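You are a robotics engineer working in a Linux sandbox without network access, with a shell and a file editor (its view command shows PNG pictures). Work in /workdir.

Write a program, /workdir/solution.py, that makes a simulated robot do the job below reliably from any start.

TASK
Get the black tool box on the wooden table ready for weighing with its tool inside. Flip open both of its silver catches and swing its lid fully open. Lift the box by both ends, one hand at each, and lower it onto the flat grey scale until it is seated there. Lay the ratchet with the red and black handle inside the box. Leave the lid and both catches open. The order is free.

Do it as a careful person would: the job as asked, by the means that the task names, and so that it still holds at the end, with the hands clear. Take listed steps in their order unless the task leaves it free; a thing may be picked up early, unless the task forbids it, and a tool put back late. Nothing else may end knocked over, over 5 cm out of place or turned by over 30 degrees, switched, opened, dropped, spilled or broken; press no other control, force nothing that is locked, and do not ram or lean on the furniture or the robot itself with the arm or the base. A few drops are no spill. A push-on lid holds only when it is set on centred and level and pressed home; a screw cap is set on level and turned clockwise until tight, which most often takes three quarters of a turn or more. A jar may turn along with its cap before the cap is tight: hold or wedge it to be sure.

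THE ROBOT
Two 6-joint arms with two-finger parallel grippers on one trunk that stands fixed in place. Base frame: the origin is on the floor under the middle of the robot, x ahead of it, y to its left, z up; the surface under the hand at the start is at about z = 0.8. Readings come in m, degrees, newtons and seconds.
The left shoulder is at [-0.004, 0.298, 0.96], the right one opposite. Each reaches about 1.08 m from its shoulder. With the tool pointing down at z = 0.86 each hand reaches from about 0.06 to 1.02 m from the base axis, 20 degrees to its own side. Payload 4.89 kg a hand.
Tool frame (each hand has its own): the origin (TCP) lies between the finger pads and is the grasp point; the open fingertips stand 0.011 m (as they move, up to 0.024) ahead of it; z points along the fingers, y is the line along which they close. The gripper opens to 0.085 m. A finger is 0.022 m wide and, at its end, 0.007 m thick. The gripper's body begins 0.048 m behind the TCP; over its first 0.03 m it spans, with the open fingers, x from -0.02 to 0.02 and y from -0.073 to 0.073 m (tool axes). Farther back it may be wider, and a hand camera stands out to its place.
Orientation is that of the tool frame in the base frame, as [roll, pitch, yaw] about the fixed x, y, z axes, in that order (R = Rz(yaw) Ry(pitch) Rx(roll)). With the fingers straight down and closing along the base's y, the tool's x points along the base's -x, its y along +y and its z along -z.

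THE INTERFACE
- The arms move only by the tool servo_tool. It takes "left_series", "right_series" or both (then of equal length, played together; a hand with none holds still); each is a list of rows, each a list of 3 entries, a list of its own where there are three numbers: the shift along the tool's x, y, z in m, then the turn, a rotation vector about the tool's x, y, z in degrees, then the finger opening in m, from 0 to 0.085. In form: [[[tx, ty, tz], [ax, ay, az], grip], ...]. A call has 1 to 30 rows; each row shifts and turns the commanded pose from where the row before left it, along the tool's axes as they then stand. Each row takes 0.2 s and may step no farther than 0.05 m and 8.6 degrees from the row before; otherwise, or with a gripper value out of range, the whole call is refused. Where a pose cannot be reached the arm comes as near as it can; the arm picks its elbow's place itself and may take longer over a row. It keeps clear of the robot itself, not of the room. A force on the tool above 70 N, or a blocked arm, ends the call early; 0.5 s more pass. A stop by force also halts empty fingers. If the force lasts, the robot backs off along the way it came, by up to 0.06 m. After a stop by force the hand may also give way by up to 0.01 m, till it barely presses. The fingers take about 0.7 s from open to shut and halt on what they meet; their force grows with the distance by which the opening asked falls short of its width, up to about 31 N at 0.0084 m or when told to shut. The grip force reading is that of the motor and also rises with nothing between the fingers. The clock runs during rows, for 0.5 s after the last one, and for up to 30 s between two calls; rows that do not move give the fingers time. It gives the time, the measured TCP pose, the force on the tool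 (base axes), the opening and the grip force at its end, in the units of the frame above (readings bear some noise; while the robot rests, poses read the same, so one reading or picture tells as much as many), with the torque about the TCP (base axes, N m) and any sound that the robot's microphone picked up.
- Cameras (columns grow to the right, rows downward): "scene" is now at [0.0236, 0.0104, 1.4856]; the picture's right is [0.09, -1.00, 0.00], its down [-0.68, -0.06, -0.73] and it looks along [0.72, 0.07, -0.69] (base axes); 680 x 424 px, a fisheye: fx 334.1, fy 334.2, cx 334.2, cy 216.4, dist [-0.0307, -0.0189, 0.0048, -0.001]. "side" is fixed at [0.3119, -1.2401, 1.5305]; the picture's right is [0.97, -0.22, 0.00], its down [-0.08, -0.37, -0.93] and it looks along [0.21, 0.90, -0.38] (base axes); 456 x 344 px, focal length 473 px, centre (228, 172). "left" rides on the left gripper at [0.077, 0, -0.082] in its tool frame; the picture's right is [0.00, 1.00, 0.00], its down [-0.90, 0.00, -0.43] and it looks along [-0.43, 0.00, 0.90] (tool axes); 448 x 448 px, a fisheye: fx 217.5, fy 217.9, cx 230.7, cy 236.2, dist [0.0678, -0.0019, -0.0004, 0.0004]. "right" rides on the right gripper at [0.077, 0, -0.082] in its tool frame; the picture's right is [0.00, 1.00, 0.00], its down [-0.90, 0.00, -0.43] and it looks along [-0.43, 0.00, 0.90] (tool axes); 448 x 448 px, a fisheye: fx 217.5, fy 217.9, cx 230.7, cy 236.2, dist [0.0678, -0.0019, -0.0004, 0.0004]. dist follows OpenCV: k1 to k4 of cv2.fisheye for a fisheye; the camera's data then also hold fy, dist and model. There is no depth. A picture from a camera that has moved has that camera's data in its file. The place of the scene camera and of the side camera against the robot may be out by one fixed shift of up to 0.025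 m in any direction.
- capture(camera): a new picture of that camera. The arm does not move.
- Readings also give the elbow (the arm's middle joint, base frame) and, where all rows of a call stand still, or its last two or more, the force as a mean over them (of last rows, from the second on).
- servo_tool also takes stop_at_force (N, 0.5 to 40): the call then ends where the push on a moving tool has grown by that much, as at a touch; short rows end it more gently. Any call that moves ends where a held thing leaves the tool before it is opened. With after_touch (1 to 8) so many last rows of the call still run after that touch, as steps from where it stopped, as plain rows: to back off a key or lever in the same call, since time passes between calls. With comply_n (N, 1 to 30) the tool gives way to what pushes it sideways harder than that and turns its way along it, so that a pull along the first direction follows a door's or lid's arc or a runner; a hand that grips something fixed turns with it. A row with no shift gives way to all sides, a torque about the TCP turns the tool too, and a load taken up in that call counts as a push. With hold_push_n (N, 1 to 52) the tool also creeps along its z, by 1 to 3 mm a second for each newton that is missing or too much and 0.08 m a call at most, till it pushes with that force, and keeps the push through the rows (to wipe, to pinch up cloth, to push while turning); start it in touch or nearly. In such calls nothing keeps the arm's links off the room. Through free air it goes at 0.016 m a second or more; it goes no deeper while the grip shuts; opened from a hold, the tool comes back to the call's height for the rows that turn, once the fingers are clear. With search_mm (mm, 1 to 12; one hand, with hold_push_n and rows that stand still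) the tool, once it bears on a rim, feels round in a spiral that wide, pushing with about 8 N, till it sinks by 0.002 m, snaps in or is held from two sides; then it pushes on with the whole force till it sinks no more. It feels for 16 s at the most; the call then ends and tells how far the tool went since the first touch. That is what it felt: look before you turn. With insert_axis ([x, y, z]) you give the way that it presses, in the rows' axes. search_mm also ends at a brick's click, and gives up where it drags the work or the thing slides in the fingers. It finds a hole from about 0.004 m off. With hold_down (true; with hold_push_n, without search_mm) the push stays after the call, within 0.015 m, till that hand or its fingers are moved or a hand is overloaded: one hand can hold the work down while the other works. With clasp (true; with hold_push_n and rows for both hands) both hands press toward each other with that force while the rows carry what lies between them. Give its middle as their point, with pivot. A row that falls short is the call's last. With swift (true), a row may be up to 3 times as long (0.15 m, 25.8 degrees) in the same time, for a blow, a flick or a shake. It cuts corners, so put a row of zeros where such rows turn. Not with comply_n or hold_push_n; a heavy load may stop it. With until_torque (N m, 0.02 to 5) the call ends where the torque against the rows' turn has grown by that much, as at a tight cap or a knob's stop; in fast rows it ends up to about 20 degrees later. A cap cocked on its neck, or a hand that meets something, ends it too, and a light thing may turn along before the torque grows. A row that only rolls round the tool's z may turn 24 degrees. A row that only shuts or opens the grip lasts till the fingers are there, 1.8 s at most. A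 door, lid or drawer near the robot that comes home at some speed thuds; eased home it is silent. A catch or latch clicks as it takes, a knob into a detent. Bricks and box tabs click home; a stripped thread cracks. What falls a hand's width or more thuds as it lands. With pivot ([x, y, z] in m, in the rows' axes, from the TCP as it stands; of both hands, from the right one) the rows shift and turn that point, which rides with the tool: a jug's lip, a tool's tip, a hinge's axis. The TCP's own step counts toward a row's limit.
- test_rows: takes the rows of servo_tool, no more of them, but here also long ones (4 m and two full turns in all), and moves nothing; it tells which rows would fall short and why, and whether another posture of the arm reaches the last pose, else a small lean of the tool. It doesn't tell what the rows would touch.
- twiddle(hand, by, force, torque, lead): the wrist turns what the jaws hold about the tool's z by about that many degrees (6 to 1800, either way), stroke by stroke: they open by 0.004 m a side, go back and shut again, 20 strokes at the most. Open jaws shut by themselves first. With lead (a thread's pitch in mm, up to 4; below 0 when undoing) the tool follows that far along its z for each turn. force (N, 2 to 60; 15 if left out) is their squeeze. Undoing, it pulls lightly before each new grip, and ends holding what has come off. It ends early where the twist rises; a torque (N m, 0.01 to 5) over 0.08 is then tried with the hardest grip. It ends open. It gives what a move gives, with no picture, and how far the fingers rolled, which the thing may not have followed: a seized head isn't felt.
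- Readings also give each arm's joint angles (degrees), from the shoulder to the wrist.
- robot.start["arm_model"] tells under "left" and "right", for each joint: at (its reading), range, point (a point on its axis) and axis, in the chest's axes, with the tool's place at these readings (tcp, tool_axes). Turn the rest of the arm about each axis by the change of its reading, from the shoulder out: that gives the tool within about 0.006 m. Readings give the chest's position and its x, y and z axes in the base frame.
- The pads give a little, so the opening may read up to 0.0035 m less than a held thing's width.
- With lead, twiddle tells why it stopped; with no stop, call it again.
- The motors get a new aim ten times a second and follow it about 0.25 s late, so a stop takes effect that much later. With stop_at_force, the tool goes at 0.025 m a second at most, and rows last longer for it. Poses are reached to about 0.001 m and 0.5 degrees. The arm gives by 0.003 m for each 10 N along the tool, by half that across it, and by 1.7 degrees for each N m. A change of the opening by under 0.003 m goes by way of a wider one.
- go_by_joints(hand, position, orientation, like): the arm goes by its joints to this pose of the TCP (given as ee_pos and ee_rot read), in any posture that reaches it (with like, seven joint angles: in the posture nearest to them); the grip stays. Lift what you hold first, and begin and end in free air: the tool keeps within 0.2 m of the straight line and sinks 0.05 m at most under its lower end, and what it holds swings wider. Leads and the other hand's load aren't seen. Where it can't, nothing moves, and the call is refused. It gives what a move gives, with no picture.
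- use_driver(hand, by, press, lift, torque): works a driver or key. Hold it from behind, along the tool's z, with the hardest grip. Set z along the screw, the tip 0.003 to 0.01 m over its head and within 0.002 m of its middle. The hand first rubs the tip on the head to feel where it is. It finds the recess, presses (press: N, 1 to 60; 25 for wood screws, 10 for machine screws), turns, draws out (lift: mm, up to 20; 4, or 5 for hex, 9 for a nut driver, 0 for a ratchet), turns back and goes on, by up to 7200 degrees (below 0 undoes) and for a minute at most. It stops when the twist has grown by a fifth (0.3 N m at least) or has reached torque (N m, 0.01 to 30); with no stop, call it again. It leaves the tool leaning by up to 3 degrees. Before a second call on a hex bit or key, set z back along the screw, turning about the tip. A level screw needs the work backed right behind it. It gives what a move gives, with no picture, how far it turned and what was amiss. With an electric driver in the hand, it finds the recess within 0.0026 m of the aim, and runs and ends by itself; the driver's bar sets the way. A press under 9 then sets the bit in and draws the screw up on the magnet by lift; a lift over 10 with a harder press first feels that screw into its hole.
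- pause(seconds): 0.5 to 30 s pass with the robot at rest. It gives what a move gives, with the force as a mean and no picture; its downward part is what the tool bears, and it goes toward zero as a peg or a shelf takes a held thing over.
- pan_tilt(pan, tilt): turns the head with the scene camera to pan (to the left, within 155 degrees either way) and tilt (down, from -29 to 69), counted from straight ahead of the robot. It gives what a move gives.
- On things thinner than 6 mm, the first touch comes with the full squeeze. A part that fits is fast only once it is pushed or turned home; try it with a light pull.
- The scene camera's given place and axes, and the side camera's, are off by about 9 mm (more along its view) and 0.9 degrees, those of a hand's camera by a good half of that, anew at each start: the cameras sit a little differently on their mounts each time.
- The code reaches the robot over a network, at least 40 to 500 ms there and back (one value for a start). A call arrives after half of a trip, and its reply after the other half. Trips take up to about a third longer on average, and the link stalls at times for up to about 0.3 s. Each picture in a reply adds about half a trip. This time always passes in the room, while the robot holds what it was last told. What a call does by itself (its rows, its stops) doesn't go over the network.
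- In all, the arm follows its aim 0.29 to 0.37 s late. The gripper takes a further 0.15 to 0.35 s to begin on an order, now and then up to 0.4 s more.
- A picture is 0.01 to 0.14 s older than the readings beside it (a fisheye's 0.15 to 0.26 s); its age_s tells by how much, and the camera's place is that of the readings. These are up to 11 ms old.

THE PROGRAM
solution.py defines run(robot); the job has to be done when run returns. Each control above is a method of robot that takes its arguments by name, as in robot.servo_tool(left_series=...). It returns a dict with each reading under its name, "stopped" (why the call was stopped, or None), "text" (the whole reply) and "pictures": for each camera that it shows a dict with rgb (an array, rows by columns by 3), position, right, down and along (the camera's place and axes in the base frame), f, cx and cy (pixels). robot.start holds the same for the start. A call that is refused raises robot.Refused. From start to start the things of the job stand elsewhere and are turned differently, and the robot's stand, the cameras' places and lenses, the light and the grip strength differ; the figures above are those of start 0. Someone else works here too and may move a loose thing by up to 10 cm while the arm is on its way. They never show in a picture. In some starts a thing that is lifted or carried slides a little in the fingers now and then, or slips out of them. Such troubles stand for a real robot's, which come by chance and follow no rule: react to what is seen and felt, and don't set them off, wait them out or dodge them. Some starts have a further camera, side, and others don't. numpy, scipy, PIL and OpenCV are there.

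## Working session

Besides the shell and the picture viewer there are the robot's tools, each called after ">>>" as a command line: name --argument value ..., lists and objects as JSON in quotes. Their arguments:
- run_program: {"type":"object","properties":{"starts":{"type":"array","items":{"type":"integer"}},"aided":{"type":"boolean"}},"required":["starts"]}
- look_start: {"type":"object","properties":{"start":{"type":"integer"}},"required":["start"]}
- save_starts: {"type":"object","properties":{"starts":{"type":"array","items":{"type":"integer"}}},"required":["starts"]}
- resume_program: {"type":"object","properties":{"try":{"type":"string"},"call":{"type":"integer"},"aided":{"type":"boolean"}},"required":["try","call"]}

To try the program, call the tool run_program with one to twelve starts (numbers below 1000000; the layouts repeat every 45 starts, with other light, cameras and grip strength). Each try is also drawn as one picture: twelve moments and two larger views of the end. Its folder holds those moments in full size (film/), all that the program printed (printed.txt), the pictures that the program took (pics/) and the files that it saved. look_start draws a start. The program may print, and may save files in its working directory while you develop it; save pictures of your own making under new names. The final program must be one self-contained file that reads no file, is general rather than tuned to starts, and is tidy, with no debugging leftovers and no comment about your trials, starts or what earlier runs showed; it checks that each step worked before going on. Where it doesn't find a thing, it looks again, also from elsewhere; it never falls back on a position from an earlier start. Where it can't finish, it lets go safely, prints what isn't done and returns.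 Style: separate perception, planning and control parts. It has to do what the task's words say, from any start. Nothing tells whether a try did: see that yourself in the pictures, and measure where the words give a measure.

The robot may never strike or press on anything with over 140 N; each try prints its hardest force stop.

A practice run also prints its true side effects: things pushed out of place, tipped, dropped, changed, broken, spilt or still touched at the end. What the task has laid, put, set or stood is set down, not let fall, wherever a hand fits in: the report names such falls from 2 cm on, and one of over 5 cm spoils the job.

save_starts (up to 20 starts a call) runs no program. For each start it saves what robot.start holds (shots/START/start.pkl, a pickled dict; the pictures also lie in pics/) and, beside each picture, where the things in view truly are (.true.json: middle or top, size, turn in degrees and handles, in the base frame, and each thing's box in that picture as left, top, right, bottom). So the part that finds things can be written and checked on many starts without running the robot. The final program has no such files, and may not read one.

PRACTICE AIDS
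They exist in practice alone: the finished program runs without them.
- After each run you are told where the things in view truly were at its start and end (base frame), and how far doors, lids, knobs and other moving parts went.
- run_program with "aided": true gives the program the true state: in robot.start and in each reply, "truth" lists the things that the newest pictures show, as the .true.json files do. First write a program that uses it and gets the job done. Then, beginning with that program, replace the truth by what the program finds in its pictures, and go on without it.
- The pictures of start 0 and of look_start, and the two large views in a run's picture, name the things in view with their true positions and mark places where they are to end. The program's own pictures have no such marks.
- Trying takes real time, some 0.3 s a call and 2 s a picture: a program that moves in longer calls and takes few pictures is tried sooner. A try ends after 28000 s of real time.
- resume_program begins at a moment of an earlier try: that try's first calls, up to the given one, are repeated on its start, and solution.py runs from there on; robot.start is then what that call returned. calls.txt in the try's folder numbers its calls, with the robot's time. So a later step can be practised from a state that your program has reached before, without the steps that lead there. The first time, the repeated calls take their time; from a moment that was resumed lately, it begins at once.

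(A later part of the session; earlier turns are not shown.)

```bash
cd /workdir && cat src/p2* | tail -n +401
```

```text
            shift = apply(inverse(world.ratchet), goal[:3, 3])
            cost = picking_cost(goal) + 5 * np.linalg.norm(shift)
            if cost < best.cost:
                choice = self.choose(drag_ways(shift), world.ratchet, room)
                best = cheapest([best, replace(choice, cost=cost + choice.cost)], None)
        return best

    def lookout(self, world, hand, target, earlier=()):
        """A pose from which the hand's camera looks down on the target, turned unlike earlier ones."""
        heading, tilt, roll, distance = combinations(np.arange(0, 360, 30), (5, 20, 35, 50), np.arange(0, 360, 30), (0.34, 0.42))
        turn = about(Z, heading) @ leaning(tilt, 0 * tilt, roll - heading)
        tools = pose(target - (turn @ CAMERA_PLACE) - distance[:, None] * (turn @ CAMERA_AIM), turn)
        costs = (tilt / 35) ** 2 + distance + (self.arms[hand].joints(tools)[0][:, 5] / 250) ** 2
        for tool in earlier:
            costs += 1.5 * (1 + turn[:, :, 0] @ tool[:3, 0])
        costs[tools[:, 2, 3] < TABLE_Z + HOVER + 0.04] = np.inf
        blocks = [Block(block.frame, block.half + 0.015) for block in self.surroundings(world)]
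        found = self.ranked(hand, tools[:, None], costs, FULL_OPENING, Room(blocks, other_arm=self.parked[self.other(hand)]))
        return tools[found[0][1]] if found else None

    def travel(self, hand, start, goal, opening, room):
        """Tool poses through free air, joint by joint and by way of up to two more poses."""
        arm = self.arms[hand]
        lifted = [shifted(end, rise * Z + pull * unit((arm.shoulder - end[:3, 3]) * (1, 1, 0)))
                  for end in (start, goal) for rise, pull in ((0.07, 0), (0.16, 0), (0.07, 0.1), (0.16, 0.2))]
        high = pose(lattice((0.3, 0.45, 0.6), arm.side * np.array((-0.05, 0.12, 0.29)), 1.28), DOWN)
        nodes, slack = arm.joints(np.concatenate([[start, goal], lifted, high]))
        nodes[-len(high):, 5] = nodes[:2, 5].mean()
        nodes = np.concatenate([nodes[:2], nodes[2:][slack[2:] > 0]])
        centres, radii, wanted = arm.spheres(np.stack([start, goal]), opening)
        lowest = (centres[..., 2] - radii - 3 * wanted)[:, len(Arm.LINK_RADII):].min()
        room = replace(room, floor=min(room.floor, lowest - 0.02))
        least = min(0.0, self.ease(hand, np.stack([start, goal]), opening, room).min() - 0.2)

        def leg(first, second):
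            count = int(np.abs(nodes[second] - nodes[first]).max() / 2.5) + 2
            return np.linspace(nodes[first], nodes[second], count)

        @functools.cache
        def is_free(first, second, width):
            tools = arm.tool_pose(leg(first, second))
            if width and room.load is not None and not on_table(room.table, tools[:, :3, 3]).all():
                return False
            from_ends = np.linalg.norm(tools[:, None, :3, 3] - [start[:3, 3], goal[:3, 3]], axis=-1).min(1)
            extra = np.clip(0.3 * (from_ends - 0.02), 0, width)
            return self.ease(hand, tools, opening, room, leg(first, second), extra).min() >= least

        chains = [(0, *vias, 1) for count in range(3) for vias in itertools.permutations(range(2, len(nodes)), count)]
        chains.sort(key=lambda chain: np.linalg.norm(np.diff(nodes[list(chain)], axis=0) * JOINT_WEIGHTS, axis=1).sum())
        for width, chain in itertools.product((0.035, 0.012, 0.0), chains):
            if all(is_free(*pair, width) for pair in itertools.pairwise(chain)):
                return thinned(arm.tool_pose(np.concatenate([leg(*pair) for pair in itertools.pairwise(chain)])))
        return None

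    def box_is_clear(self, world, frames):
        """For poses of the box, whether it stays off the fence and the robot's trunk."""
        parts = [BODY, LID.placed(swung(world.lid)), catch_block(1, True), catch_block(-1, True)]
        points = apply(frames, np.concatenate([part.surface_points(0.1) for part in parts]))
        clear = points[..., 0].min(-1) > 0.08
        for block in HEAD + world.fence_blocks():
            clear &= block.distance(points).min(-1) > 0.015
        for arm in self.arms.values():
            clear &= np.linalg.norm((points - arm.shoulder)[..., :2], axis=-1).min(-1) > 0.1
        return clear

    def carry(self, world, goal):
        """How both hands take the box to the goal: pinching its end walls, or clasping it while it is shut."""
        best = Carry()
        for pair, base, slides in holds_for(world, may_slide=is_on_table(goal)):
            way = route(world.box, goal, slides)
            base += 2.0 * (not world.ratchet_inside and not stays_off(way, RATCHET, world.ratchet, 0.0).all())
            if base >= best.cost or not self.box_is_clear(world, way[1:]).all():
                continue
            if slides and not has_room(world, way[1:]).all():
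                continue
            frames, steps = np.concatenate([way[:1], way, way[-1:]]), [0] + [2] * len(way) + [0]
            room = Room(self.surroundings(world, ["box", "ratchet"]), world.box_blocks(), frames)
            tools = [frames @ ways.tools[:, steps] for ways in pair]
            ranks = [self.ranked(hand, own, ways.costs, ways.opening, room, 6)
                     for hand, own, ways in zip(HANDS, tools, pair)]
            for picks in itertools.product(*ranks):
                cost = base + picks[0][0] + picks[1][0]
                if cost < best.cost:
                    bulk = [self.arms[hand].spheres(own[index], ways.opening)
                            for hand, own, ways, (_, index) in zip(HANDS, tools, pair, picks)]
                    holds = {hand: ways.tools[index] for hand, ways, (_, index) in zip(HANDS, pair, picks)}
                    cost += strain((gap_between(*bulk).min() - 0.02) / 0.04)
                    best = cheapest([best, Carry(cost, holds, slides)], None)
        return best


@dataclass
class Step:
    kind: str                   # "open", "ratchet" or "carry"
    goal: np.ndarray = None     # of a carry onto the scale: in the scale's frame
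    onto_scale: bool = False


@dataclass
class Plan:
    cost: float = np.inf
    steps: list = ()


class Strategy:
    """Finds the order of the steps, and a first stop for a box that stands awkwardly.

    The box passes three phases: shut, open, and open with the ratchet in it.
    Its poses are numbered: where it stands, the stops, then the seats on the
    scale. All plans are rated by hopeful costs; the steps of the best one are
    planned in full, which corrects their costs, till a good plan holds up.
    """

    def __init__(self, planner, world, with_stops):
        self.planner, self.world = planner, world
        self.phase = 2 if world.ratchet_inside else 1 if world.lid else 0
        stops, stop_costs = self._stops() if with_stops else (np.zeros((0, 4, 4)), [])
        seat_frames, seat_costs = seats(world)
        self.frames = np.concatenate([world.box[None], stops, seat_frames])
        self.places = 1 + len(stops)
        self.seat_costs = np.concatenate([np.zeros(self.places), seat_costs])
        self.first = np.concatenate([[0.0], stop_costs])
        self.work = [self._opening_costs(), 0.3 * (np.arange(len(self.frames)) >= self.places)]
        covered = np.where(stays_off(seat_frames, RATCHET, world.ratchet, 0.02), 0.0, np.inf)
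        pinches = self._carry_costs(self._world_at(0, 2), self.frames[:self.places], seat_frames) + seat_costs
        clasps = pinches if self.phase else self._carry_costs(world, self.frames[:self.places], seat_frames) + seat_costs
        self.carries = [clasps + covered + 2.5, pinches + covered, pinches]
        self.checked = set()

    def _stops(self):
        """Poses on the table that the box may be taken to, and the hopeful costs of that."""
        world = self.world
        grid = itertools.product(np.arange(0.36, 1.0, 0.05), np.arange(-0.9, 0.5, 0.05), np.arange(0, 360, 15))
        frames = flat_pose(*np.array(list(grid)).T)
        frames = frames[has_room(world, frames)]
        costs = self._carry_costs(world, world.box[None], frames, may_slide=True)[0]
        return frames[np.isfinite(costs)], costs[np.isfinite(costs)]

    def _world_at(self, node, phase):
        world = replace(self.world, box=self.frames[node])
        if phase > 0:
            world = world.opened()
        if phase > 1:
            inside = inverse(self.world.box) @ world.ratchet if world.ratchet_inside else pose(-RATCHET_GRIP * X)
            world = replace(world, ratchet_inside=True, ratchet=world.box @ inside)
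        return world

    def _hold_costs(self, hand, ways, world, frames):
        """Half of the cost of each way to hold the box, at each of these poses."""
        tools = frames[:, None] @ ways.tools[:, 2]
        costs = ways.costs / 2 + strain(self.planner.reach_ease(hand, tools))
        nodes, picks = np.nonzero(np.isfinite(costs))
        for some in np.array_split(np.arange(len(nodes)), len(nodes) // 2000 + 1):
            room = Room(HEAD + world.fence_blocks(), [LID.placed(swung(world.lid))], frames[nodes[some]])
            ease = self.planner.ease(hand, tools[nodes[some], picks[some]], ways.opening, room)
            costs[nodes[some], picks[some]] += strain(ease)
        return costs

    def _carry_costs(self, world, starts, goals, may_slide=False):
        """Hopeful costs of taking the box from each start to each goal, judged by the two poses alone."""
        best = np.full((len(starts), len(goals)), np.inf)
        clear = self.planner.box_is_clear(world, goals)
        turns = wrapped(yaw_of(goals) - yaw_of(starts)[:, None])
        shifts = (goals - starts[:, None])[..., :3, 3] * (1, 1, 0)
        swept = clear & np.all([has_room(world, shifted(starts[:, None] @ pose(turn=about(Z, share * turns)), share * shifts))
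                                for share in (0.25, 0.5, 0.75)], 0) if may_slide else None
        for pair, base, slides in holds_for(world, may_slide):
            total = np.where(swept if slides else clear, base, np.inf) + np.zeros_like(best)
            for hand, ways in zip(HANDS, pair):
                rows, columns = (np.flatnonzero(np.isfinite(total).any(axis)) for axis in (1, 0))
                takes = self._hold_costs(hand, ways, world, starts[rows])
                usable = np.isfinite(takes).any(0)
                leaves = self._hold_costs(hand, Ways(ways.tools[usable], ways.costs[usable], ways.opening), world, goals[columns])
                total[np.ix_(rows, columns)] += (takes[:, None, usable] + leaves).min(-1, initial=np.inf)
            best = np.minimum(best, total)
        return best + (turns / 120) ** 2 + np.linalg.norm(shifts, axis=-1)

    def _reach_costs(self, ways, steps, stride=1):
        tools = self.frames[:, None, None] @ ways.tools[::stride][:, steps]
        return np.min([(ways.costs[::stride] + strain(self.planner.reach_ease(hand, tools).min(-1))).min(1)
                       for hand in HANDS], 0)

    def _opening_costs(self):
        if self.phase > 0:
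            return np.zeros(len(self.frames))
        costs = np.min([self._reach_costs(ways, [2, -3], 7) for ways, _ in self.planner.lid_ways[::2]], 0)
        for side in {1, -1} - self.world.open_catches:
            costs += self._reach_costs(self.planner.catch_ways[side], [-2])
        costs[0] = 0.0
        return costs

    def _cheapest_plan(self):
        """Its cost and its steps as (phase, pose, goal); only a carry has a goal."""
        totals, count = np.full((3, *self.carries[0].shape), np.inf), self.places
        for phase in range(self.phase, 3):
            before = self.first + sum(costs[:count] for costs in self.work[self.phase:phase])
            totals[phase] = before[:, None] + self.carries[phase] + sum(costs[count:] for costs in self.work[phase:])
        phase, place, seat = np.unravel_index(totals.argmin(), totals.shape)
        return totals.min(), ([(self.phase, 0, place)] * bool(place)
                              + [(earlier, place, None) for earlier in range(self.phase, phase)]
                              + [(phase, place, count + seat)]
                              + [(later, count + seat, None) for later in range(phase, 2)])

    def _near(self, node):
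        offsets = inverse(self.frames[node]) @ self.frames
        return (np.linalg.norm(offsets[:, :2, 3], axis=1) < 0.08) & (np.abs(yaw_of(offsets)) < 16)

    def _check(self, phase, node, goal):
        """Plans one step in full, and corrects its cost and that of the steps like it."""
        planner, world, count = self.planner, self._world_at(node, phase), self.places
        if goal is None:
            costs, entry, similar = self.work[phase], node, self._near(node)
            cost = planner.ratchet(world).cost if phase else planner.opening_cost(world)
        else:
            cost = planner.carry(world, self.frames[goal]).cost + self.seat_costs[goal]
            if goal < count:
                costs, entry, similar = self.first, goal, self._near(goal)[:count]
            else:
                costs, entry = self.carries[phase], (node, goal - count)
                similar = self._near(node)[:count, None] & self._near(goal)[count:]
        rise = max(cost - costs[entry], 0.0)
        costs[similar] += min(rise, 1.0) / 2
        costs[entry] += rise - min(rise, 1.0) / 2
        self.checked.add((phase, node, goal))
        return np.isfinite(cost)

    def _step(self, phase, goal):
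        if goal is None:
            return Step("ratchet" if phase else "open")
        if goal >= self.places:
            return Step("carry", inverse(self.world.scale) @ self.frames[goal], True)
        return Step("carry", self.frames[goal])

    def search(self):
        """The best plan that holds up; one without steps if there is none."""
        for _ in range(400):
            cost, plan = self._cheapest_plan()
            unchecked = [entry for entry in reversed(plan) if entry not in self.checked]
            if not np.isfinite(cost):
                break
            if not unchecked:
                return Plan(cost, [self._step(phase, goal) for phase, _, goal in plan])
            all(self._check(*entry) for entry in unchecked)
        return Plan()


def steps_in_place(planner, world):
    """What can be done with the box standing where it is, and whether that is all but the carry."""
    steps = [] if world.lid else [Step("open")]
    if steps and not np.isfinite(planner.opening_cost(world)):
        return [], False
    if world.ratchet_inside:
        return steps, True
    reached = planner.ratchet(world.opened()).hand is not None
    return steps + [Step("ratchet")] * reached, reached


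def plan_steps(planner, world):
    """The steps that finish the job, or else those that can be done at least.

    Where the direct way is poor, a stop on the table is tried: first for the shut box, then for the open one.
    """
    in_place, complete = steps_in_place(planner, world)
    if complete and world.on_scale:
        return in_place
    plan = Strategy(planner, world, with_stops=False).search()
    if plan.cost > 5.6:
        plan = cheapest([plan, Strategy(planner, world, with_stops=True).search()], None)
    if plan.cost > 7 and in_place and not world.lid:
        rest = Strategy(planner, world.opened(), with_stops=True).search()
        plan = cheapest([plan, Plan(planner.opening_cost(world) + rest.cost, [Step("open"), *rest.steps])], None)
    return list(plan.steps) or in_place


def balance_of(world):
    """x of the centre of mass of the open box and what lies in it."""
    if not world.ratchet_inside:
        return OPEN_BALANCE
    ratchet = apply(inverse(world.box) @ world.ratchet, RATCHET_GRIP * X)
    return np.average([OPEN_BALANCE, ratchet[0]], weights=[BOX_WEIGHT, RATCHET_WEIGHT])
```

```bash
cd /workdir && cat src/p3*
```

```text
# =============================================================================
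# Control
# =============================================================================

class Hands:
    """Moves the arms along given poses and reads what they feel."""

    def __init__(self, robot, arms):
        self.robot, self.arms, self.reading = robot, arms, robot.start
        self.aims = {hand: self.tool(hand) for hand in HANDS}
        self.openings = {hand: min(self.width(hand), FULL_OPENING) for hand in HANDS}
        self.unloaded = {hand: np.zeros(6) for hand in HANDS}

    def tool(self, hand):
        return tool_of(self.reading, hand)

    def width(self, hand):
        return self.reading[hand + "_width"]

    def wrench(self, hand):
        """Force and torque on the tool, counted from the last taring."""
        force = self.reading.get(hand + "_mean force", self.reading[hand + "_contact_force"])
        return np.concatenate([force, self.reading[hand + "_wrist_torque"]]) - self.unloaded[hand]

    def load(self, hand):
        return -self.wrench(hand)[2]

    def spheres(self, hand):
        return self.arms[hand].spheres(self.tool(hand), min(self.width(hand), FULL_OPENING))

    def bulk(self):
        """Centres and radii of spheres that fill both arms."""
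        return [np.concatenate(column) for column in zip(*(self.spheres(hand)[:2] for hand in HANDS))]

    def _row(self, hand, start, end):
        step = inverse(start) @ end
        turn = Rotation.from_matrix(step[:3, :3]).as_rotvec(degrees=True)
        return [step[:3, 3].tolist(), turn.tolist(), float(self.openings[hand])]

    def move(self, paths, step=ROW_LENGTH, turn=ROW_TURN, rest=0, touch=None):
        """Plays the hands' waypoints together; gives why the move stopped short, if it did.

        With touch (N), the move ends where the tool meets that much force.
        """
        paths = {hand: [self.aims[hand], *path] for hand, path in paths.items()}
        poses = {hand: path[:1] for hand, path in paths.items()}
        for legs in zip(*(itertools.pairwise(path) for path in paths.values())):
            count = max(steps_between(*leg, step, turn) for leg in legs)
            for hand, leg in zip(paths, legs):
                poses[hand].extend(between(*leg, np.arange(1, count + 1) / count))
        poses = {hand: own + own[-1:] * rest for hand, own in poses.items()}
        rows = {hand: [self._row(hand, *leg) for leg in itertools.pairwise(own)] for hand, own in poses.items()}
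        options = {} if touch is None else {"stop_at_force": touch}
        total = len(next(iter(rows.values())))
        for chunk in np.array_split(np.arange(total), -(-total // 30)):
            series = {hand + "_series": own[chunk[0]:chunk[-1] + 1] for hand, own in rows.items()}
            self.reading = self.robot.servo_tool(**series, **options)
            if self.reading["stopped"]:
                self.aims.update({hand: self.tool(hand) for hand in paths})
                return self.reading["stopped"]
            self.aims.update({hand: own[chunk[-1] + 1] for hand, own in poses.items()})
        return None

    def go(self, paths, **how):
        """A move that is to run to its end."""
        stopped = self.move(paths, **how)
        if stopped:
            raise Setback(f"a move was stopped: {stopped}")

    def approach(self, paths):
        """A slow move close to things, which is to touch nothing."""
        self.go(paths, step=0.02, rest=3, touch=7)
        self.tare(*paths)

    def grip(self, opening, *hands):
        self.openings.update(dict.fromkeys(hands, opening))
        self.move({hand: [] for hand in hands}, rest=1)

    def tare(self, *hands):
        """For hands at rest in free air: takes their poses and forces as the new zero."""
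        for hand in hands:
            self.unloaded[hand] = self.unloaded[hand] + self.wrench(hand)
            self.aims[hand] = self.tool(hand)

    def turn_head(self, target):
        pan = np.degrees(np.arctan2(target[1], target[0]))
        tilt = np.degrees(np.arctan2(1.49 - target[2], np.hypot(*target[:2])))
        self.reading = self.robot.pan_tilt(pan=float(pan), tilt=float(np.clip(tilt, 20, 62)))


class Skills:
    """The contact moves of one hand. Each starts and ends hovering, and raises Setback if it fails."""

    def __init__(self, hands):
        self.hands = hands

    def flip_catch(self, hand, tools):
        hands = self.hands
        hover, start, *arc, pressed, above = tools
        hands.approach({hand: [hover, start]})
        hands.go({hand: [start, *arc]}, step=0.005, touch=7)
        met = hands.move({hand: [pressed, shifted(pressed, -0.014 * Z)]}, step=0.002, touch=3.5)
        short = hands.tool(hand)[2, 3] - pressed[2, 3]
        hands.go({hand: [shifted(hands.aims[hand], above[:3, 3] - pressed[:3, 3])]}, step=0.025)
        if not met or abs(short) > 0.011:
            raise Setback("the catch's stop was not felt")

    def open_lid(self, hand, tools):
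        hands = self.hands
        hover, before, hold, *arc, after, above = tools
        hands.approach({hand: [hover, before, hold]})
        hands.go({hand: [hold]})
        hands.grip(0.0, hand)
        if not 0.005 < hands.width(hand) < 0.016:
            raise Setback("the lid's bar is not between the fingers")
        hands.go({hand: between(hold, arc[0], [0.4])}, step=0.004, rest=4)
        if hands.load(hand) > 8.5:
            hands.go({hand: [hold]}, step=0.004)
            raise Stuck("the lid does not lift")
        hands.go({hand: arc}, step=0.015, turn=4.0, rest=2)
        held = hands.width(hand) > 0.005
        hands.grip(BAR_OPENING, hand)
        hands.go({hand: [after, above]}, step=0.01, rest=2)
        if not held:
            raise Setback("the lid's bar left the fingers")

    def pick(self, hand, hold):
        hands = self.hands
        hands.grip(RATCHET_OPENING, hand)
        hands.approach({hand: [hold]})
        hands.grip(0.0, hand)
        hands.go({hand: [shifted(hold, 0.015 * Z)]}, step=0.005, rest=4)
        if not self.holds_ratchet(hand):
            raise Setback("the ratchet was not taken up")
        hands.go({hand: [shifted(hold, 0.05 * Z)]}, step=0.012)

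    def holds_ratchet(self, hand):
        return 0.004 < self.hands.width(hand) < 0.03 and self.hands.load(hand) > 1.0

    def lay(self, hand, tools):
        hands = self.hands
        hover, down, above = tools
        hands.go({hand: [hover]}, step=0.02)
        if not self.set_down(hand, down):
            raise Setback("the ratchet was not brought down onto the box's floor")
        hands.grip(RATCHET_OPENING, hand)
        hands.go({hand: [shifted(hands.aims[hand], 0.04 * Z), above]}, step=0.02, rest=3)

    def set_down(self, hand, down):
        """Lowers the held ratchet till it lies flat at about this tool pose; tells whether it does.

        One that hangs aslant touches early, and turns flat in the fingers under a firmer push.
        """
        hands = self.hands
        for touch in (4, 14):
            hands.move({hand: [shifted(down, -0.008 * Z)]}, step=0.005, touch=touch)
            if hands.tool(hand)[2, 3] < down[2, 3] + 0.015:
                return hands.width(hand) > 0.004
        return False

    def drag(self, hand, tools):
        hands = self.hands
        _, hold, goal, above = tools
        hands.approach({hand: [hold]})
        hands.grip(0.0, hand)
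        if not 0.004 < hands.width(hand) < 0.042:
            raise Setback("the ratchet is not between the fingers")
        hands.go({hand: [goal]}, step=0.005, touch=10)
        hands.grip(LOOKING_OPENING, hand)
        hands.go({hand: [above]}, step=0.02, rest=3)


class Porter:
    """Holds the box with both hands: pinching its end walls, or clasping it while it is shut."""

    CLASP_FORCE = 36.0

    def __init__(self, hands, box, holds, pinch):
        self.hands, self.box, self.holds, self.pinch = hands, box, holds, pinch
        self.aims = {hand: tools[-1] for hand, tools in holds.items()}
        self.inward = {hand: -outward_of(aim) for hand, aim in self.aims.items()}

    def _goals(self):
        return {hand: [self.box @ aim] for hand, aim in self.aims.items()}

    def _pushes(self):
        return {hand: -self.hands.wrench(hand)[:3] @ self.box[:3, :3] @ self.inward[hand] for hand in HANDS}

    def _advance(self, distances):
        self.aims = {hand: shifted(aim, distances[hand] * self.inward[hand]) for hand, aim in self.aims.items()}

    def _correct_clasp(self):
        self._advance({hand: np.clip((self.CLASP_FORCE - push) / 3000, -0.002, 0.005)
                       for hand, push in self._pushes().items()})

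    def take(self):
        hands = self.hands
        hands.approach({hand: self.box @ tools[:2] for hand, tools in self.holds.items()})
        if self.pinch:
            hands.go(self._goals())
            hands.grip(0.0, *HANDS)
            if not all(0.002 < hands.width(hand) < 0.022 for hand in HANDS):
                raise Setback("an end wall is not between the fingers")
            return
        self._advance(dict.fromkeys(HANDS, CLASP_GAP + 0.002))
        for _ in range(8):
            hands.go(self._goals(), step=0.004, rest=4)
            if min(self._pushes().values()) > self.CLASP_FORCE - 5:
                return
            self._correct_clasp()
        raise Setback("the box gives no hold to the clasp")

    def shift(self, box, step=0.012):
        """Moves the box to this pose; tells whether the move ran to its end."""
        start, self.box = self.box, box
        way = between(start, box, np.linspace(0, 1, steps_between(start, box, 1.0, 4.0) + 1)[1:])
        stopped = self.hands.move({hand: way @ aim for hand, aim in self.aims.items()}, step=step, turn=4.0, rest=4)
        if not self.pinch:
            self._correct_clasp()
        return not stopped

    def bears(self):
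        loads = [self.hands.load(hand) for hand in HANDS]
        return min(loads) > 0.2 * BOX_WEIGHT and sum(loads) > 0.82 * BOX_WEIGHT

    def clasps(self):
        """Whether both hands press on the box, and nothing but the table's friction against it."""
        resistance = sum(self.hands.wrench(hand)[:2] for hand in HANDS)
        return min(self._pushes().values()) > 0.3 * self.CLASP_FORCE and np.linalg.norm(resistance) < 1.4 * BOX_WEIGHT

    def lower(self):
        """Lowers each hand till its end of the box bears on something; gives the ends' heights."""
        hands = self.hands
        for _ in range(25):
            drops = {hand: np.clip((hands.load(hand) - 0.5) / 3000, 0, 0.004) for hand in HANDS}
            if max(drops.values()) < 0.0005:
                break
            hands.move({hand: [shifted(hands.aims[hand], -drop * Z)] for hand, drop in drops.items()}, rest=3)
        return np.array([hands.tool(hand)[2, 3] - aim[2, 3] for hand, aim in self.aims.items()])

    def leave(self):
        hands = self.hands
        if self.pinch:
            hands.grip(WALL_OPENING, *HANDS)
        boxes = {hand: hands.aims[hand] @ inverse(self.aims[hand]) for hand in HANDS}
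        hands.move({hand: [boxes[hand] @ self.holds[hand][1]] for hand in HANDS}, step=0.005)
        hands.go({hand: [boxes[hand] @ self.holds[hand][0]] for hand in HANDS}, step=0.02, rest=3)


def outward_of(hold):
    """The normal of the face that a hold in the box frame lies at."""
    axis = np.argmax(np.abs(hold[:2, 3]) / BOX_HALF)
    return np.sign(hold[axis, 3]) * np.eye(3)[axis]
```

```bash
cd /workdir && cat src/p4*
```

```text
# =============================================================================
# The job
# =============================================================================

class Job:
    """Looks, plans and works step by step, and starts afresh after each setback."""

    SETBACKS = 12

    def __init__(self, robot):
        arms = {hand: Arm(hand, robot.start) for hand in HANDS}
        self.world = World()
        self.hands = Hands(robot, arms)
        self.skills = Skills(self.hands)
        self.eyes = Eyes(robot, self.world)
        self.planner = Planner(arms)
        self.first_pictures = robot.start["pictures"]
        self.knows_front = False
        self.has_laid = False
        self.returns = 0            # carries that were turned back because of the scale

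    # ---- moving through free air

    def travel(self, hand, goal, opening, load=None):
        hands, world = self.hands, self.world
        room = Room(self.planner.surroundings(world, () if load is None else ["ratchet"]),
                    other_arm=hands.spheres(self.planner.other(hand)), load=load, table=world.table,
                    floor=TABLE_Z + (0.18 if load is None else 0.02))
        path = self.planner.travel(hand, hands.aims[hand], goal, max(opening, hands.openings[hand]), room)
        if path is None:
            raise Setback(f"the {hand} arm has no free way")
        if load is not None:
            return hands.go({hand: path[1:]}, step=0.025, turn=5.0, rest=4)
        hands.openings[hand] = opening
        hands.go({hand: path[1:]}, rest=4)
        hands.tare(hand)

    def park(self, *hands):
        away = [hand for hand in hands if apart(self.hands.tool(hand), self.planner.parks[hand])[0] > 0.02]
        self.bring({hand: self.planner.parks[hand] for hand in away}, FULL_OPENING)

    def bring(self, goals, opening):
        """Takes the hands to their goals one after the other, in whichever order is free."""
        waiting = list(goals)
        if len(waiting) == 2:
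            try:
                self.travel(waiting[0], goals[waiting[0]], opening)
                waiting.pop(0)
            except Setback:
                waiting.reverse()
        for hand in waiting:
            self.travel(hand, goals[hand], opening)

    def reach(self, choice, frame, opening):
        """Parks the other hand and brings the chosen one to where its way begins."""
        if choice.hand is None:
            raise Setback("the next step is out of reach")
        self.park(self.planner.other(choice.hand))
        self.travel(choice.hand, frame @ choice.tools[0], opening)

    # ---- looking

    def views(self, *cameras):
        return self.eyes.views(cameras, self.hands.bulk())

    def turn_head(self, target):
        self.hands.turn_head(target)
        self.eyes.head_turned()

    def views_of(self, target, hand, count=1):
        """Views of a place from the hand, each from another side."""
        views, poses = [], []
        self.park(self.planner.other(hand))
        for _ in range(count):
            tool = self.planner.lookout(self.world, hand, target, poses)
            if tool is None:
                break
            self.travel(hand, tool, FULL_OPENING)
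            poses.append(tool)
            views += self.views(hand)
        return views

    def find_table_and_box(self):
        views = self.eyes.views(CAMERAS, self.hands.bulk(), self.first_pictures) if self.first_pictures else []
        self.first_pictures = None
        for heading in (0, -45, 45, None):
            if views and (self.world.table is not None or self.eyes.search_table(views)) and self.eyes.search_box(views):
                return
            if heading is not None:
                self.park(*HANDS)
                self.turn_head(apply(flat_pose(0.0, 0.0, heading), 0.8 * X))
                views = self.views(*CAMERAS)
        raise Setback("the tool box is not to be seen")

    def study_box(self):
        """Close views that calibrate the hands' cameras and show which side is the front."""
        views = []
        for hand in HANDS:
            fresh = self.views_of(apply(self.world.box, BOX_TOP * Z), hand, 2)
            if fresh and not self.eyes.follow_box(fresh):
                raise Setback("the tool box is not where it was")
            views += fresh
        self.knows_front = self.eyes.tell_front(views)
        if not self.knows_front:
            raise Setback("the box's front cannot be told from its back")
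        return views

    def survey(self):
        """Finds all things anew."""
        world, eyes = self.world, self.eyes
        if world.box is None:
            self.find_table_and_box()
        close = [] if self.knows_front else self.study_box()
        self.park(*HANDS)
        self.turn_head(world.box[:3, 3] * (0.8, 0.8, 1))
        views = self.views(*CAMERAS)
        if not (eyes.search_box(views) if not close else eyes.follow_box(views)):
            self.find_table_and_box()
        views += close
        spots = [world.box[:3, 3], *apply(world.table, patch((0.3, 0.22), (2, 2)))]
        while not (eyes.search_scale(views) and eyes.search_ratchet(views)):
            if not spots:
                raise Setback("the scale or the ratchet is not to be seen")
            spot = spots.pop(0)
            views += self.views_of(spot, HANDS[int(spot[1] < 0)])
        eyes.chart_bare_wood(views)
        world.on_scale = world.on_scale and self.is_seated()

    def is_seated(self):
        return np.linalg.norm((self.world.box - self.world.scale)[:2, 3]) < 0.036

    def glance(self, *cameras):
        """Refines the box's pose; it has to be about where the step was planned for."""
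        before, views = self.world.box, self.views(*cameras)
        found = self.eyes.follow_box(views)
        if not found and len(cameras) < len(CAMERAS):
            views += self.views(*(camera for camera in CAMERAS if camera not in cameras))
            found = self.eyes.follow_box(views)
        if not found or self.has_moved(before, self.world.box):
            raise Setback("the tool box has been moved")
        return views

    @staticmethod
    def has_moved(before, after):
        distance, turn = apart(before, after)
        return distance > 0.015 or turn > 6

    # ---- the steps

    def open_box(self):
        world = self.world
        for side in sorted({1, -1} - world.open_catches):
            choice = self.planner.catch(world, side)
            self.reach(choice, world.box, 0.0)
            self.glance(choice.hand)
            self.skills.flip_catch(choice.hand, world.box @ choice.tools)
            world.open_catches |= {side}
        choice = self.planner.lid(world)
        self.reach(choice, world.box, BAR_OPENING)
        self.glance(choice.hand)
        self.eyes.box_touched()
        self.skills.open_lid(choice.hand, world.box @ choice.tools)
        world.lid = LID_OPEN
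        self.glance(choice.hand, "scene")

    def aim_at_ratchet(self, hand):
        before, views = self.world.ratchet, self.views(hand)
        if not self.eyes.search_ratchet(views, before):
            raise Setback("the ratchet is not where it was")
        return not self.has_moved(before, self.world.ratchet)

    def drag_ratchet(self, choice):
        self.reach(choice, self.world.ratchet, LOOKING_OPENING)
        if not self.aim_at_ratchet(choice.hand):
            raise Setback("the ratchet has been moved")
        self.skills.drag(choice.hand, self.world.ratchet @ choice.tools)

    def put_ratchet_in(self):
        world, hands = self.world, self.hands
        for _ in range(3):
            choice = self.planner.ratchet(world)
            self.reach(choice, world.ratchet, LOOKING_OPENING)
            hand, hold = choice.hand, choice.tools[1]
            if self.aim_at_ratchet(hand):
                hands.go({hand: [shifted(world.ratchet @ hold, 0.05 * Z)]}, step=0.02, rest=3, touch=7)
                if self.aim_at_ratchet(hand):
                    break
                hands.go({hand: [shifted(hands.aims[hand], 0.1 * Z)]})
        else:
            raise Setback("the ratchet does not stay in its place")
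        self.skills.pick(hand, world.ratchet @ hold)
        laying = self.planner.lay(world, hand, hold)
        self.travel(hand, world.box @ laying.tools[0], 0.0, ratchet_spheres(hold))
        if not self.skills.holds_ratchet(hand):
            raise Setback("the ratchet has left the fingers")
        self.glance(hand, "scene")
        self.skills.lay(hand, world.box @ laying.tools)
        world.ratchet, world.ratchet_inside, self.has_laid = world.box @ laying.goal, True, True
        if not (self.eyes.search_ratchet(self.views(hand), world.ratchet) and world.ratchet_inside):
            raise Setback("the ratchet is not to be seen in the box")

    def scale_has_moved(self, views, box):
        before = self.world.scale
        return not self.eyes.search_scale(views, box) or self.has_moved(before, self.world.scale)

    def carry(self, step):
        world, pinch = self.world, bool(self.world.lid)

        def goal():
            return world.scale @ step.goal if step.onto_scale else step.goal

        plan = self.planner.carry(world, goal())
        if plan.holds is None:
            raise Setback("the carry is out of reach")
        self.bring({hand: world.box @ plan.holds[hand][0] for hand in HANDS}, WALL_OPENING if pinch else FULL_OPENING)
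        if self.scale_has_moved(self.glance(*CAMERAS), world.box):
            raise Setback("the scale has been moved")
        self.eyes.box_touched()
        porter = Porter(self.hands, world.box, plan.holds, pinch)
        porter.take()
        way = route(world.box, goal(), plan.slides)
        trouble = self.slide(porter, way) if plan.slides else self.bear(porter, way, step.onto_scale)
        heights = porter.lower() - TABLE_Z
        over_scale = not stays_off(porter.box, SCALE, world.scale, 0.0)
        self.eyes.box_carried(raised(porter.box, TABLE_Z + over_scale * SCALE_TOP))
        porter.leave()
        world.on_scale = step.onto_scale and not trouble and heights.min() > 0.3 * SCALE_TOP
        if trouble or world.on_scale != step.onto_scale:
            raise Setback(trouble or "the box has not come to rest on the scale")
        self.glance(*CAMERAS)

    @staticmethod
    def slide(porter, way):
        """Slides the held box along its way; gives what went wrong, if anything."""
        for station in way[1:]:
            if not (porter.shift(station, 0.008) and porter.clasps()):
                return "the box does not slide freely"
        return None

    def bear(self, porter, way, watch_scale):
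        """Takes the held box along its way to just above the goal; gives what went wrong, if anything."""
        stations = [shifted(way[0], 0.02 * Z), *way[1:-1], shifted(way[-1], 0.012 * Z)]
        for index, station in enumerate(stations):
            level = 1 < index < len(stations) - 1
            borne = porter.shift(station, 0.012 if level else 0.005) and porter.bears()
            if not borne and index < len(stations) - 1:
                return "the box is not borne by both hands"
            if watch_scale and level and self.returns < 2 and self.scale_has_moved(self.views("scene"), station):
                self.returns += 1
                for earlier in stations[index - 1:0:-1]:
                    porter.shift(earlier)
                return "the scale has been moved"
        return None

    # ---- the whole

    def let_go(self):
        """Opens the fingers a little and draws both hands up out of the way."""
        hands = self.hands
        for hand in HANDS:
            if self.skills.holds_ratchet(hand) and hands.load(hand) < 4:
                hands.move({hand: [raised(hands.aims[hand], TABLE_Z + 0.02)]}, step=0.005, touch=4)
            if 0.002 < hands.width(hand) < BAR_OPENING - 0.002:
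                hands.grip(BAR_OPENING + 0.005, hand)
        for hand in HANDS:
            if hands.tool(hand)[2, 3] < TABLE_Z + HOVER:
                self.planner.mishaps.append((hand, hands.tool(hand)))
                hands.move({hand: [raised(hands.aims[hand], TABLE_Z + HOVER + 0.022)]}, step=0.02, rest=2, touch=12)

    def undone(self):
        world = self.world
        parts = {"both catches open": len(world.open_catches) == 2, "the lid open": world.lid > 0,
                 "the ratchet in the box": world.ratchet_inside, "the box on the scale": world.on_scale}
        return [part for part, done in parts.items() if not done]

    def work(self):
        """Does what is left to do, or clears the way for it; tells whether there was a way."""
        dragging = self.planner.drag(self.world)
        if dragging.hand:
            self.drag_ratchet(dragging)
            return True
        if self.world.ratchet_inside and not self.has_laid and self.planner.ratchet(self.world).hand:
            self.put_ratchet_in()
        steps = plan_steps(self.planner, self.world)
        for step in steps:
            if step.kind == "open":
                self.open_box()
            elif step.kind == "ratchet":
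                self.put_ratchet_in()
            else:
                self.carry(step)
        return bool(steps)

    def run(self):
        for _ in range(self.SETBACKS):
            try:
                self.survey()
                if not self.undone():
                    print("The open box stands on the scale with the ratchet in it.")
                    return
                if not self.work():
                    print("No safe way to go on was found within the arms' reach.")
                    break
            except Setback as setback:
                print(f"Setback: {setback}.")
                if isinstance(setback, Stuck):
                    self.world.open_catches = frozenset()
                self.let_go()
        print("Not done: " + ", ".join(self.undone() or ["the last check"]) + ".")


def run(robot):
    Job(robot).run()
```

```bash
cd /workdir && cat src/p1* | head -300
```

```text
# =============================================================================
# Perception
# =============================================================================

CAMERAS = ("scene", "left", "right")
WOOD, GREY, DARK, RED, YELLOW, BRIGHTNESS = range(6)
USUAL_WOOD = (0.2, 0.3, 5.0)


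def ramp(value, low, high):
    """0 at low and 1 at high, which may lie either way round."""
    return np.clip((value - low) / (high - low), 0.0, 1.0)


def colour_features(rgb):
    """Redness, yellowness and brightness, all as logarithms."""
    red, green, blue = np.moveaxis(np.log(np.asarray(rgb, np.float32) + 8), -1, 0)
    return red - green, green - blue, (red + green + blue) / 3


class View:
    """One fisheye picture, with the robot masked out and its colours classed."""

    def __init__(self, camera, picture, bulk, usual_wood=USUAL_WOOD):
        axes = np.column_stack([picture["right"], picture["down"], picture["along"]])
        self.camera = camera
        self.stated = pose(picture["position"], Rotation.from_matrix(axes).as_matrix())
        self.eye = self.stated
        self.focal = np.array([picture["f"], picture.get("fy", picture["f"])])
        self.centre = np.array([picture["cx"], picture["cy"]])
        self.distortion = np.asarray(picture["dist"], float)
        self.rgb = np.asarray(picture["rgb"], np.float32)
        self.open = self._open_pixels(*bulk)
        features = colour_features(cv2.GaussianBlur(self.rgb, (0, 0), 0.7))
        self.wood = self._wood_colour(features, usual_wood)
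        self.classes = self._classes(features)

    def _bent(self, angle):
        return angle * (1 + angle ** 2 * np.polyval(self.distortion[::-1], angle ** 2))

    def pixels(self, points, eye=None):
        local = apply(inverse(self.eye if eye is None else eye), points)
        across = np.hypot(local[..., 0], local[..., 1]) + 1e-12
        angle = np.arctan2(across, local[..., 2])
        radius = np.where(angle < 1.4, self._bent(angle), 10.0)
        return self.centre + self.focal * local[..., :2] * (radius / across)[..., None]

    def rays(self, pixels):
        flat = (pixels - self.centre) / self.focal
        radius = np.linalg.norm(flat, axis=-1, keepdims=True) + 1e-12
        angles = np.linspace(0.0, 1.4, 200)
        angle = np.interp(radius, self._bent(angles), angles)
        return np.concatenate([np.sin(angle) * flat / radius, np.cos(angle)], -1) @ self.eye[:3, :3].T

    def _coarse_rays(self):
        rows, columns = self.rgb.shape[:2]
        return self.rays(np.stack(np.meshgrid(np.arange(1.5, columns, 4), np.arange(1.5, rows, 4)), -1))

    def _open_pixels(self, centres, radii):
        """1 where the picture shows the room, 0 on the robot and outside the lens."""
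        ways = centres - self.eye[:3, 3]
        distances = np.linalg.norm(ways, axis=1)
        apart_enough = distances > radii + 0.025
        cones = np.arcsin((radii[apart_enough] + 0.009) / distances[apart_enough]) + 0.02
        covered = (self._coarse_rays() @ unit(ways[apart_enough]).T > np.cos(cones)).any(-1)
        if self.camera in HANDS:
            covered[int(self.centre[1] + 0.6 * self.focal[1]) // 4:] = True
        covered = cv2.resize(covered.astype(np.uint8), self.rgb.shape[1::-1], interpolation=cv2.INTER_NEAREST)
        unlit = (cv2.blur(self.rgb, (5, 5)).max(-1) < 4).astype(np.uint8)
        regions = cv2.connectedComponents(unlit)[1]
        corners = regions[[0, 0, -1, -1], [0, -1, 0, -1]]
        outside = cv2.dilate(np.isin(regions, corners[corners > 0]).astype(np.uint8), np.ones((15, 15)))
        return ((covered | outside) == 0).astype(np.float32)

    def _wood_colour(self, features, usual):
        """The most common of the colours that may be the table's."""
        redness, yellowness, brightness = features
        likely = ((self.open > 0) & (np.abs(redness - 0.21) < 0.2)
                  & (np.abs(yellowness - 0.32) < 0.2) & (brightness > 4.2))
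        samples = np.stack([redness[likely], yellowness[likely], brightness[likely]], -1)
        counts, *bins = np.histogram2d(samples[:, 0], samples[:, 1], 20, [(0.01, 0.41), (0.12, 0.52)])
        peak = np.unravel_index(cv2.blur(counts, (3, 3)).argmax(), counts.shape)
        near = np.abs(samples[:, :2] - [bins[0][peak[0]], bins[1][peak[1]]] - 0.01).max(1) < 0.06
        return np.median(samples[near], 0) if near.sum() > 4000 else usual

    def _classes(self, features):
        redness, yellowness, brightness = (own - base for own, base in zip(features, self.wood))
        warmth = redness + yellowness
        lit = ramp(brightness, -0.95, -0.65)
        neutral = ramp(warmth, -0.14, -0.26) * ramp(warmth, -0.72, -0.6)
        red = ramp(redness, 0.2, 0.45) * ramp(yellowness, 0.15, 0.0)
        wood = ramp(warmth, -0.26, -0.14) * ramp(redness, 0.25, 0.15) * ramp(yellowness, 0.35, 0.2)
        return np.stack([wood * lit, neutral * lit, (1 - lit) * (1 - red) * ramp(yellowness, 0.6, 0.3),
                         red, ramp(yellowness, 0.4, 0.8), brightness], -1).astype(np.float32)

    @staticmethod
    def sample(image, pixels):
        """Values of an image between its pixels; 0 outside it."""
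        flat = pixels.reshape(-1, 2).astype(np.float32)
        padded = np.pad(flat, ((0, -len(flat) % 1024 + 1024), (0, 0))).reshape(-1, 1024, 2)
        values = cv2.remap(image, padded, None, cv2.INTER_LINEAR)
        return values.reshape(-1, *image.shape[2:])[:len(flat)].reshape(pixels.shape[:-1] + image.shape[2:])

    def sees(self, points, blocks=()):
        seen = self.sample(self.open, self.pixels(points)) > 0.99
        for block in blocks:
            seen &= ~block.hides(self.eye[:3, 3], points)
        return seen

    def classes_at(self, points):
        return self.sample(self.classes, self.pixels(points))


class Chart:
    """The colour classes of some views, drawn onto a square of one level plane."""

    def __init__(self, views, middle, z, reach, cell, blocks=()):
        ticks = np.arange(-reach, reach + cell / 2, cell)
        self.corner, self.cell, self.size = np.asarray(middle[:2]) - reach, cell, len(ticks)
        self.points = lattice(middle[0] + ticks, middle[1] + ticks, z)
        total, weights = 0.0, 1e-9
        for view in views:
            distance = np.linalg.norm(self.points - view.eye[:3, 3], axis=1)
            weight = view.sees(self.points, blocks) * (view.focal[0] / distance) ** 2
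            total, weights = total + weight[:, None] * view.classes_at(self.points), weights + weight
        self.classes = (total / weights[:, None]).astype(np.float32)
        self.seen = weights > 1e-6

    def cells(self, points):
        index = np.clip(np.rint((points[..., :2] - self.corner) / self.cell).astype(int), 0, self.size - 1)
        return index[..., 1] * self.size + index[..., 0]

    def filtered(self, values, operation, width):
        """One value a cell, put through a morphological filter with a disc of this width."""
        disc = cv2.getStructuringElement(cv2.MORPH_ELLIPSE, (int(width / self.cell) | 1,) * 2)
        return cv2.morphologyEx(values.reshape(self.size, -1).astype(np.float32), operation, disc).ravel()

    def mean(self, values, frames, points):
        """The mean of one value a cell under points that ride with each frame."""
        return values[self.cells(apply(frames, points))].mean(-1)


def best_fits(rate, places, yaws, step, count=1):
    """The best rated (rating, x, y, yaw) on a grid, each refined and apart from the others."""
    grid = np.array([(x, y, yaw) for x, y in places[:, :2] for yaw in yaws], float)
    ratings = np.concatenate([rate(flat_pose(*part.T)) for part in np.array_split(grid, len(grid) // 4000 + 1)])
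    steps = np.array([step, step, yaws[1] - yaws[0]])
    around = np.array(list(itertools.product((0, -0.5, 0.5, -1, 1), repeat=3)))
    found = []
    for _ in range(count):
        best = grid[ratings.argmax()]
        ratings[(np.abs(grid - best) < 2.5 * steps).all(1)] = -np.inf
        for shrink in (1, 0.5, 0.25, 0.12):
            trials = best + around * steps * shrink
            rated = rate(flat_pose(*trials.T))
            best = trials[rated > rated.max() - 1e-4].mean(0)
        found.append((rated.max(), *best))
    return sorted(found, reverse=True)


def find_table(views):
    """The rectangle that holds the most wood, turned so that the fence is at its +y."""
    chart = Chart(views, (0.7, 0.0), TABLE_Z, 1.8, 0.015)
    wood = chart.classes[:, WOOD] - 0.3 * chart.seen
    inside, outside = patch(np.subtract(TABLE_HALF, 0.02), (14, 10)), border(np.add(TABLE_HALF, 0.04), (14, 10))
    places = lattice(np.arange(0.3, 1.3, 0.05), np.arange(-1.2, 1.21, 0.05))
    rating, x, y, yaw = best_fits(lambda at: chart.mean(wood, at, inside) - 0.5 * chart.mean(wood, at, outside),
                                  places, np.arange(0, 180, 10), 0.05)[0]
    if rating < 0.15:
        return None
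    frames = flat_pose(x, y, [yaw, yaw + 180])
    beyond = patch((TABLE_HALF[0], 0.05), (14, 3)) + (TABLE_HALF[1] + 0.1) * Y
    return frames[chart.mean(chart.classes[:, YELLOW], frames, beyond).argmax()]


def on_table(table, points, inset=0.0):
    return (np.abs(apply(inverse(table), points)[..., :2]) < np.subtract(TABLE_HALF, inset)).all(-1)


def table_places(table, inset, step):
    return apply(table, lattice(*[np.arange(inset - half, half - inset, step) for half in TABLE_HALF]))


def box_guesses(views, table, height):
    """Poses at which a block of the box's size would hide the most of the table."""
    layers = []
    for z in (0.0, height / 2, height):
        chart = Chart(views[:1], table[:3, 3], TABLE_Z + z, 0.8, 0.01)
        evidence = 0.0
        for view in views:
            eye, classes = view.eye[:3, 3], view.classes_at(chart.points)
            behind = eye + (chart.points - eye) * (eye[2] - TABLE_Z) / (eye[2] - TABLE_Z - z)
            boxlike = (classes[:, DARK] + (z == height) * classes[:, GREY]) * on_table(table, behind)
            evidence = evidence + view.sees(chart.points) * (boxlike - 2 * classes[:, [WOOD, YELLOW]].sum(1))
        layers.append(evidence)
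    evidence, inside = np.mean(layers, 0), patch(np.subtract(BOX_HALF, 0.005), (7, 13))
    fits = best_fits(lambda at: chart.mean(evidence, at, inside),
                     table_places(table, 0.09, 0.025), np.arange(0, 180, 10), 0.025, count=3)
    return [flat_pose(*fit[1:]) for fit in fits]


def handle_evidence(views, box):
    """Above 0 where the lid's bar shows as a thin line at the front, below 0 where it is missing."""
    points = apply(box, LID_BAR + np.linspace(-0.03, 0.03, 13)[:, None] * Y)
    contrasts = []
    for view in views:
        seen = view.sees(points, [SHUT_BOX.placed(box)])
        if seen.mean() > 0.6:
            across = unit(np.cross(box[:3, 1], points[6] - view.eye[:3, 3]))
            strip = points[seen, None] + np.linspace(-0.016, 0.016, 33)[:, None] * across
            profile = np.log(np.median(view.sample(view.rgb, view.pixels(strip)), 0) + 20)
            rises = (profile[7:-7] - profile[:-14]) * (profile[7:-7] - profile[14:])
            contrasts.append(np.sqrt(max(rises.sum(1).max(), 0.0)))
    return np.mean(contrasts) - 0.45 if contrasts else 0.0


def facing_like(frame, other):
    """The frame, or the frame turned half round, whichever heads more like the other."""
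    return frame if frame[:3, 0] @ other[:3, 0] > 0 else frame @ pose(turn=about(Z, 180))


def find_scale(views, table, hiding, near=None):
    """The grey rectangle, turned so that its dark button lies where it belongs.

    Given an earlier pose, the scale is taken to have stayed there as far as it is hidden.
    """
    middle, reach, cell = (table[:3, 3], 0.85, 0.005) if near is None else (near[:3, 3], 0.3, 0.003)
    chart = Chart(views, middle, TABLE_Z + 0.8 * SCALE_TOP, reach, cell, hiding)
    grey = chart.classes[:, GREY] * on_table(table, chart.points) - chart.classes[:, WOOD]
    credit = 0.0 if near is None else 0.6 * ~chart.seen
    within, without = grey + credit, grey - credit
    inside, rim = patch(np.subtract(SCALE_HALF, 0.015), (6, 8)), border(np.subtract(SCALE_HALF, 0.004), (9, 11))
    outside = border(np.add(SCALE_HALF, 0.006), (9, 11))

    def rate(at):
        rating = (2 * chart.mean(within, at, inside) + chart.mean(within, at, rim) - chart.mean(without, at, outside)) / 4
        if near is None:
            return rating
        return rating - 0.8 * np.linalg.norm(at[:, :3, 3] - middle, axis=1) - 0.1 * np.abs(at[:, :3, 0] @ near[:3, 1])

    if near is not None:
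        places, yaws = apply(near, patch((0.14, 0.14), (15, 15))), yaw_of(near) + np.arange(-90, 90, 10)
        rating, x, y, yaw = best_fits(rate, places, yaws, 0.02, count=3)[0]
        return flat_pose(x, y, yaw) if rating > 0.35 else None
    rating, x, y, yaw = best_fits(rate, table_places(table, 0.06, 0.02), np.arange(0, 180, 10), 0.02)[0]
    if rating < 0.6:
        return None
    frames = flat_pose(x, y, [yaw, yaw + 180])
    spot = TARE + patch((0.012, 0.012), (7, 7))
    brightness = chart.classes[chart.cells(apply(frames, spot)), BRIGHTNESS]
    return frames[(np.median(brightness, 1) - np.sort(brightness, 1)[:, :4].mean(1)).argmax()]


def find_ratchet(views, middle, reach, floor, allowed, blocks):
    """The red cap and collar with black between them and a thin metal shaft beyond.

    Gives a rating and the pose. allowed tells for points whether the ratchet may lie there.
    """
    chart = Chart(views, middle, floor + 0.013, reach, 0.002 if reach < 0.4 else 0.003, blocks)
    red, wood, brightness = chart.classes[:, [RED, WOOD, BRIGHTNESS]].T
    red = red * allowed(chart.points)
    gleam = chart.filtered(chart.filtered(brightness, cv2.MORPH_TOPHAT, 0.026) * chart.seen, cv2.MORPH_DILATE, 0.008)
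    metal = np.maximum(ramp(gleam, 0.25, 0.7), chart.filtered(wood, cv2.MORPH_BLACKHAT, 0.04)) * chart.seen
    cap, collar = patch((0.006, 0.012), (4, 7)) - 0.090 * X, patch((0.011, 0.010), (6, 6)) - 0.004 * X
    grip, shaft = (patch((0.027, 0.005), (8, 3)) + x * X for x in (-0.05, 0.042))

    def rate(at):
        ends = np.sqrt(chart.mean(red, at, cap) * chart.mean(red, at, collar))
        return ends * (1 + 0.5 * chart.mean(metal - red, at, shaft)) - 0.4 * chart.mean(red + wood, at, grip)

    reddest = np.argsort(-red)[:600]
    places = np.unique(np.round(chart.points[reddest[red[reddest] > 0.3]] / 0.009), axis=0) * 0.009
    if not len(places):
        return 0.0, None
    rating, x, y, yaw = best_fits(rate, places, np.arange(0, 360, 6), 0.009, count=2)[0]
    found = flat_pose(x, y, yaw, floor)
    # The bounds of the colours lie on top of the handle, above the charted plane.
    eye = min((apply(inverse(found), view.eye[:3, 3]) - grip.mean(0) for view in views), key=np.linalg.norm)
    return rating, found @ pose((0.003 + 0.0085 * np.clip(eye[0] / eye[2], -1.5, 1.5)) * X)


def edge_samples(block, eye, spacing, creases):
    """Points on a block's outline as seen from the eye, and on the edges of its top.

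    Gives the points, the edges' directions, ways into the face that is seen
    and whether each point lies on the outline.
    """
    local = apply(inverse(block.frame), eye)
    rows = []
    for along, (first, second) in enumerate(((2, 1), (2, 0), (0, 1))):
        for signs in itertools.product((1, -1), repeat=2):
            facing = [sign * local[axis] > block.half[axis] for sign, axis in zip(signs, (first, second))]
            outline = facing[0] != facing[1]
            if not (outline or creases and all(facing) and first == 2):
                continue
            normals = [sign * np.eye(3)[axis] for sign, axis in zip(signs, (first, second))]
            inward = -normals[0] - normals[1] if outline else -normals[1]
            length = block.half[along] - spacing / 2
```

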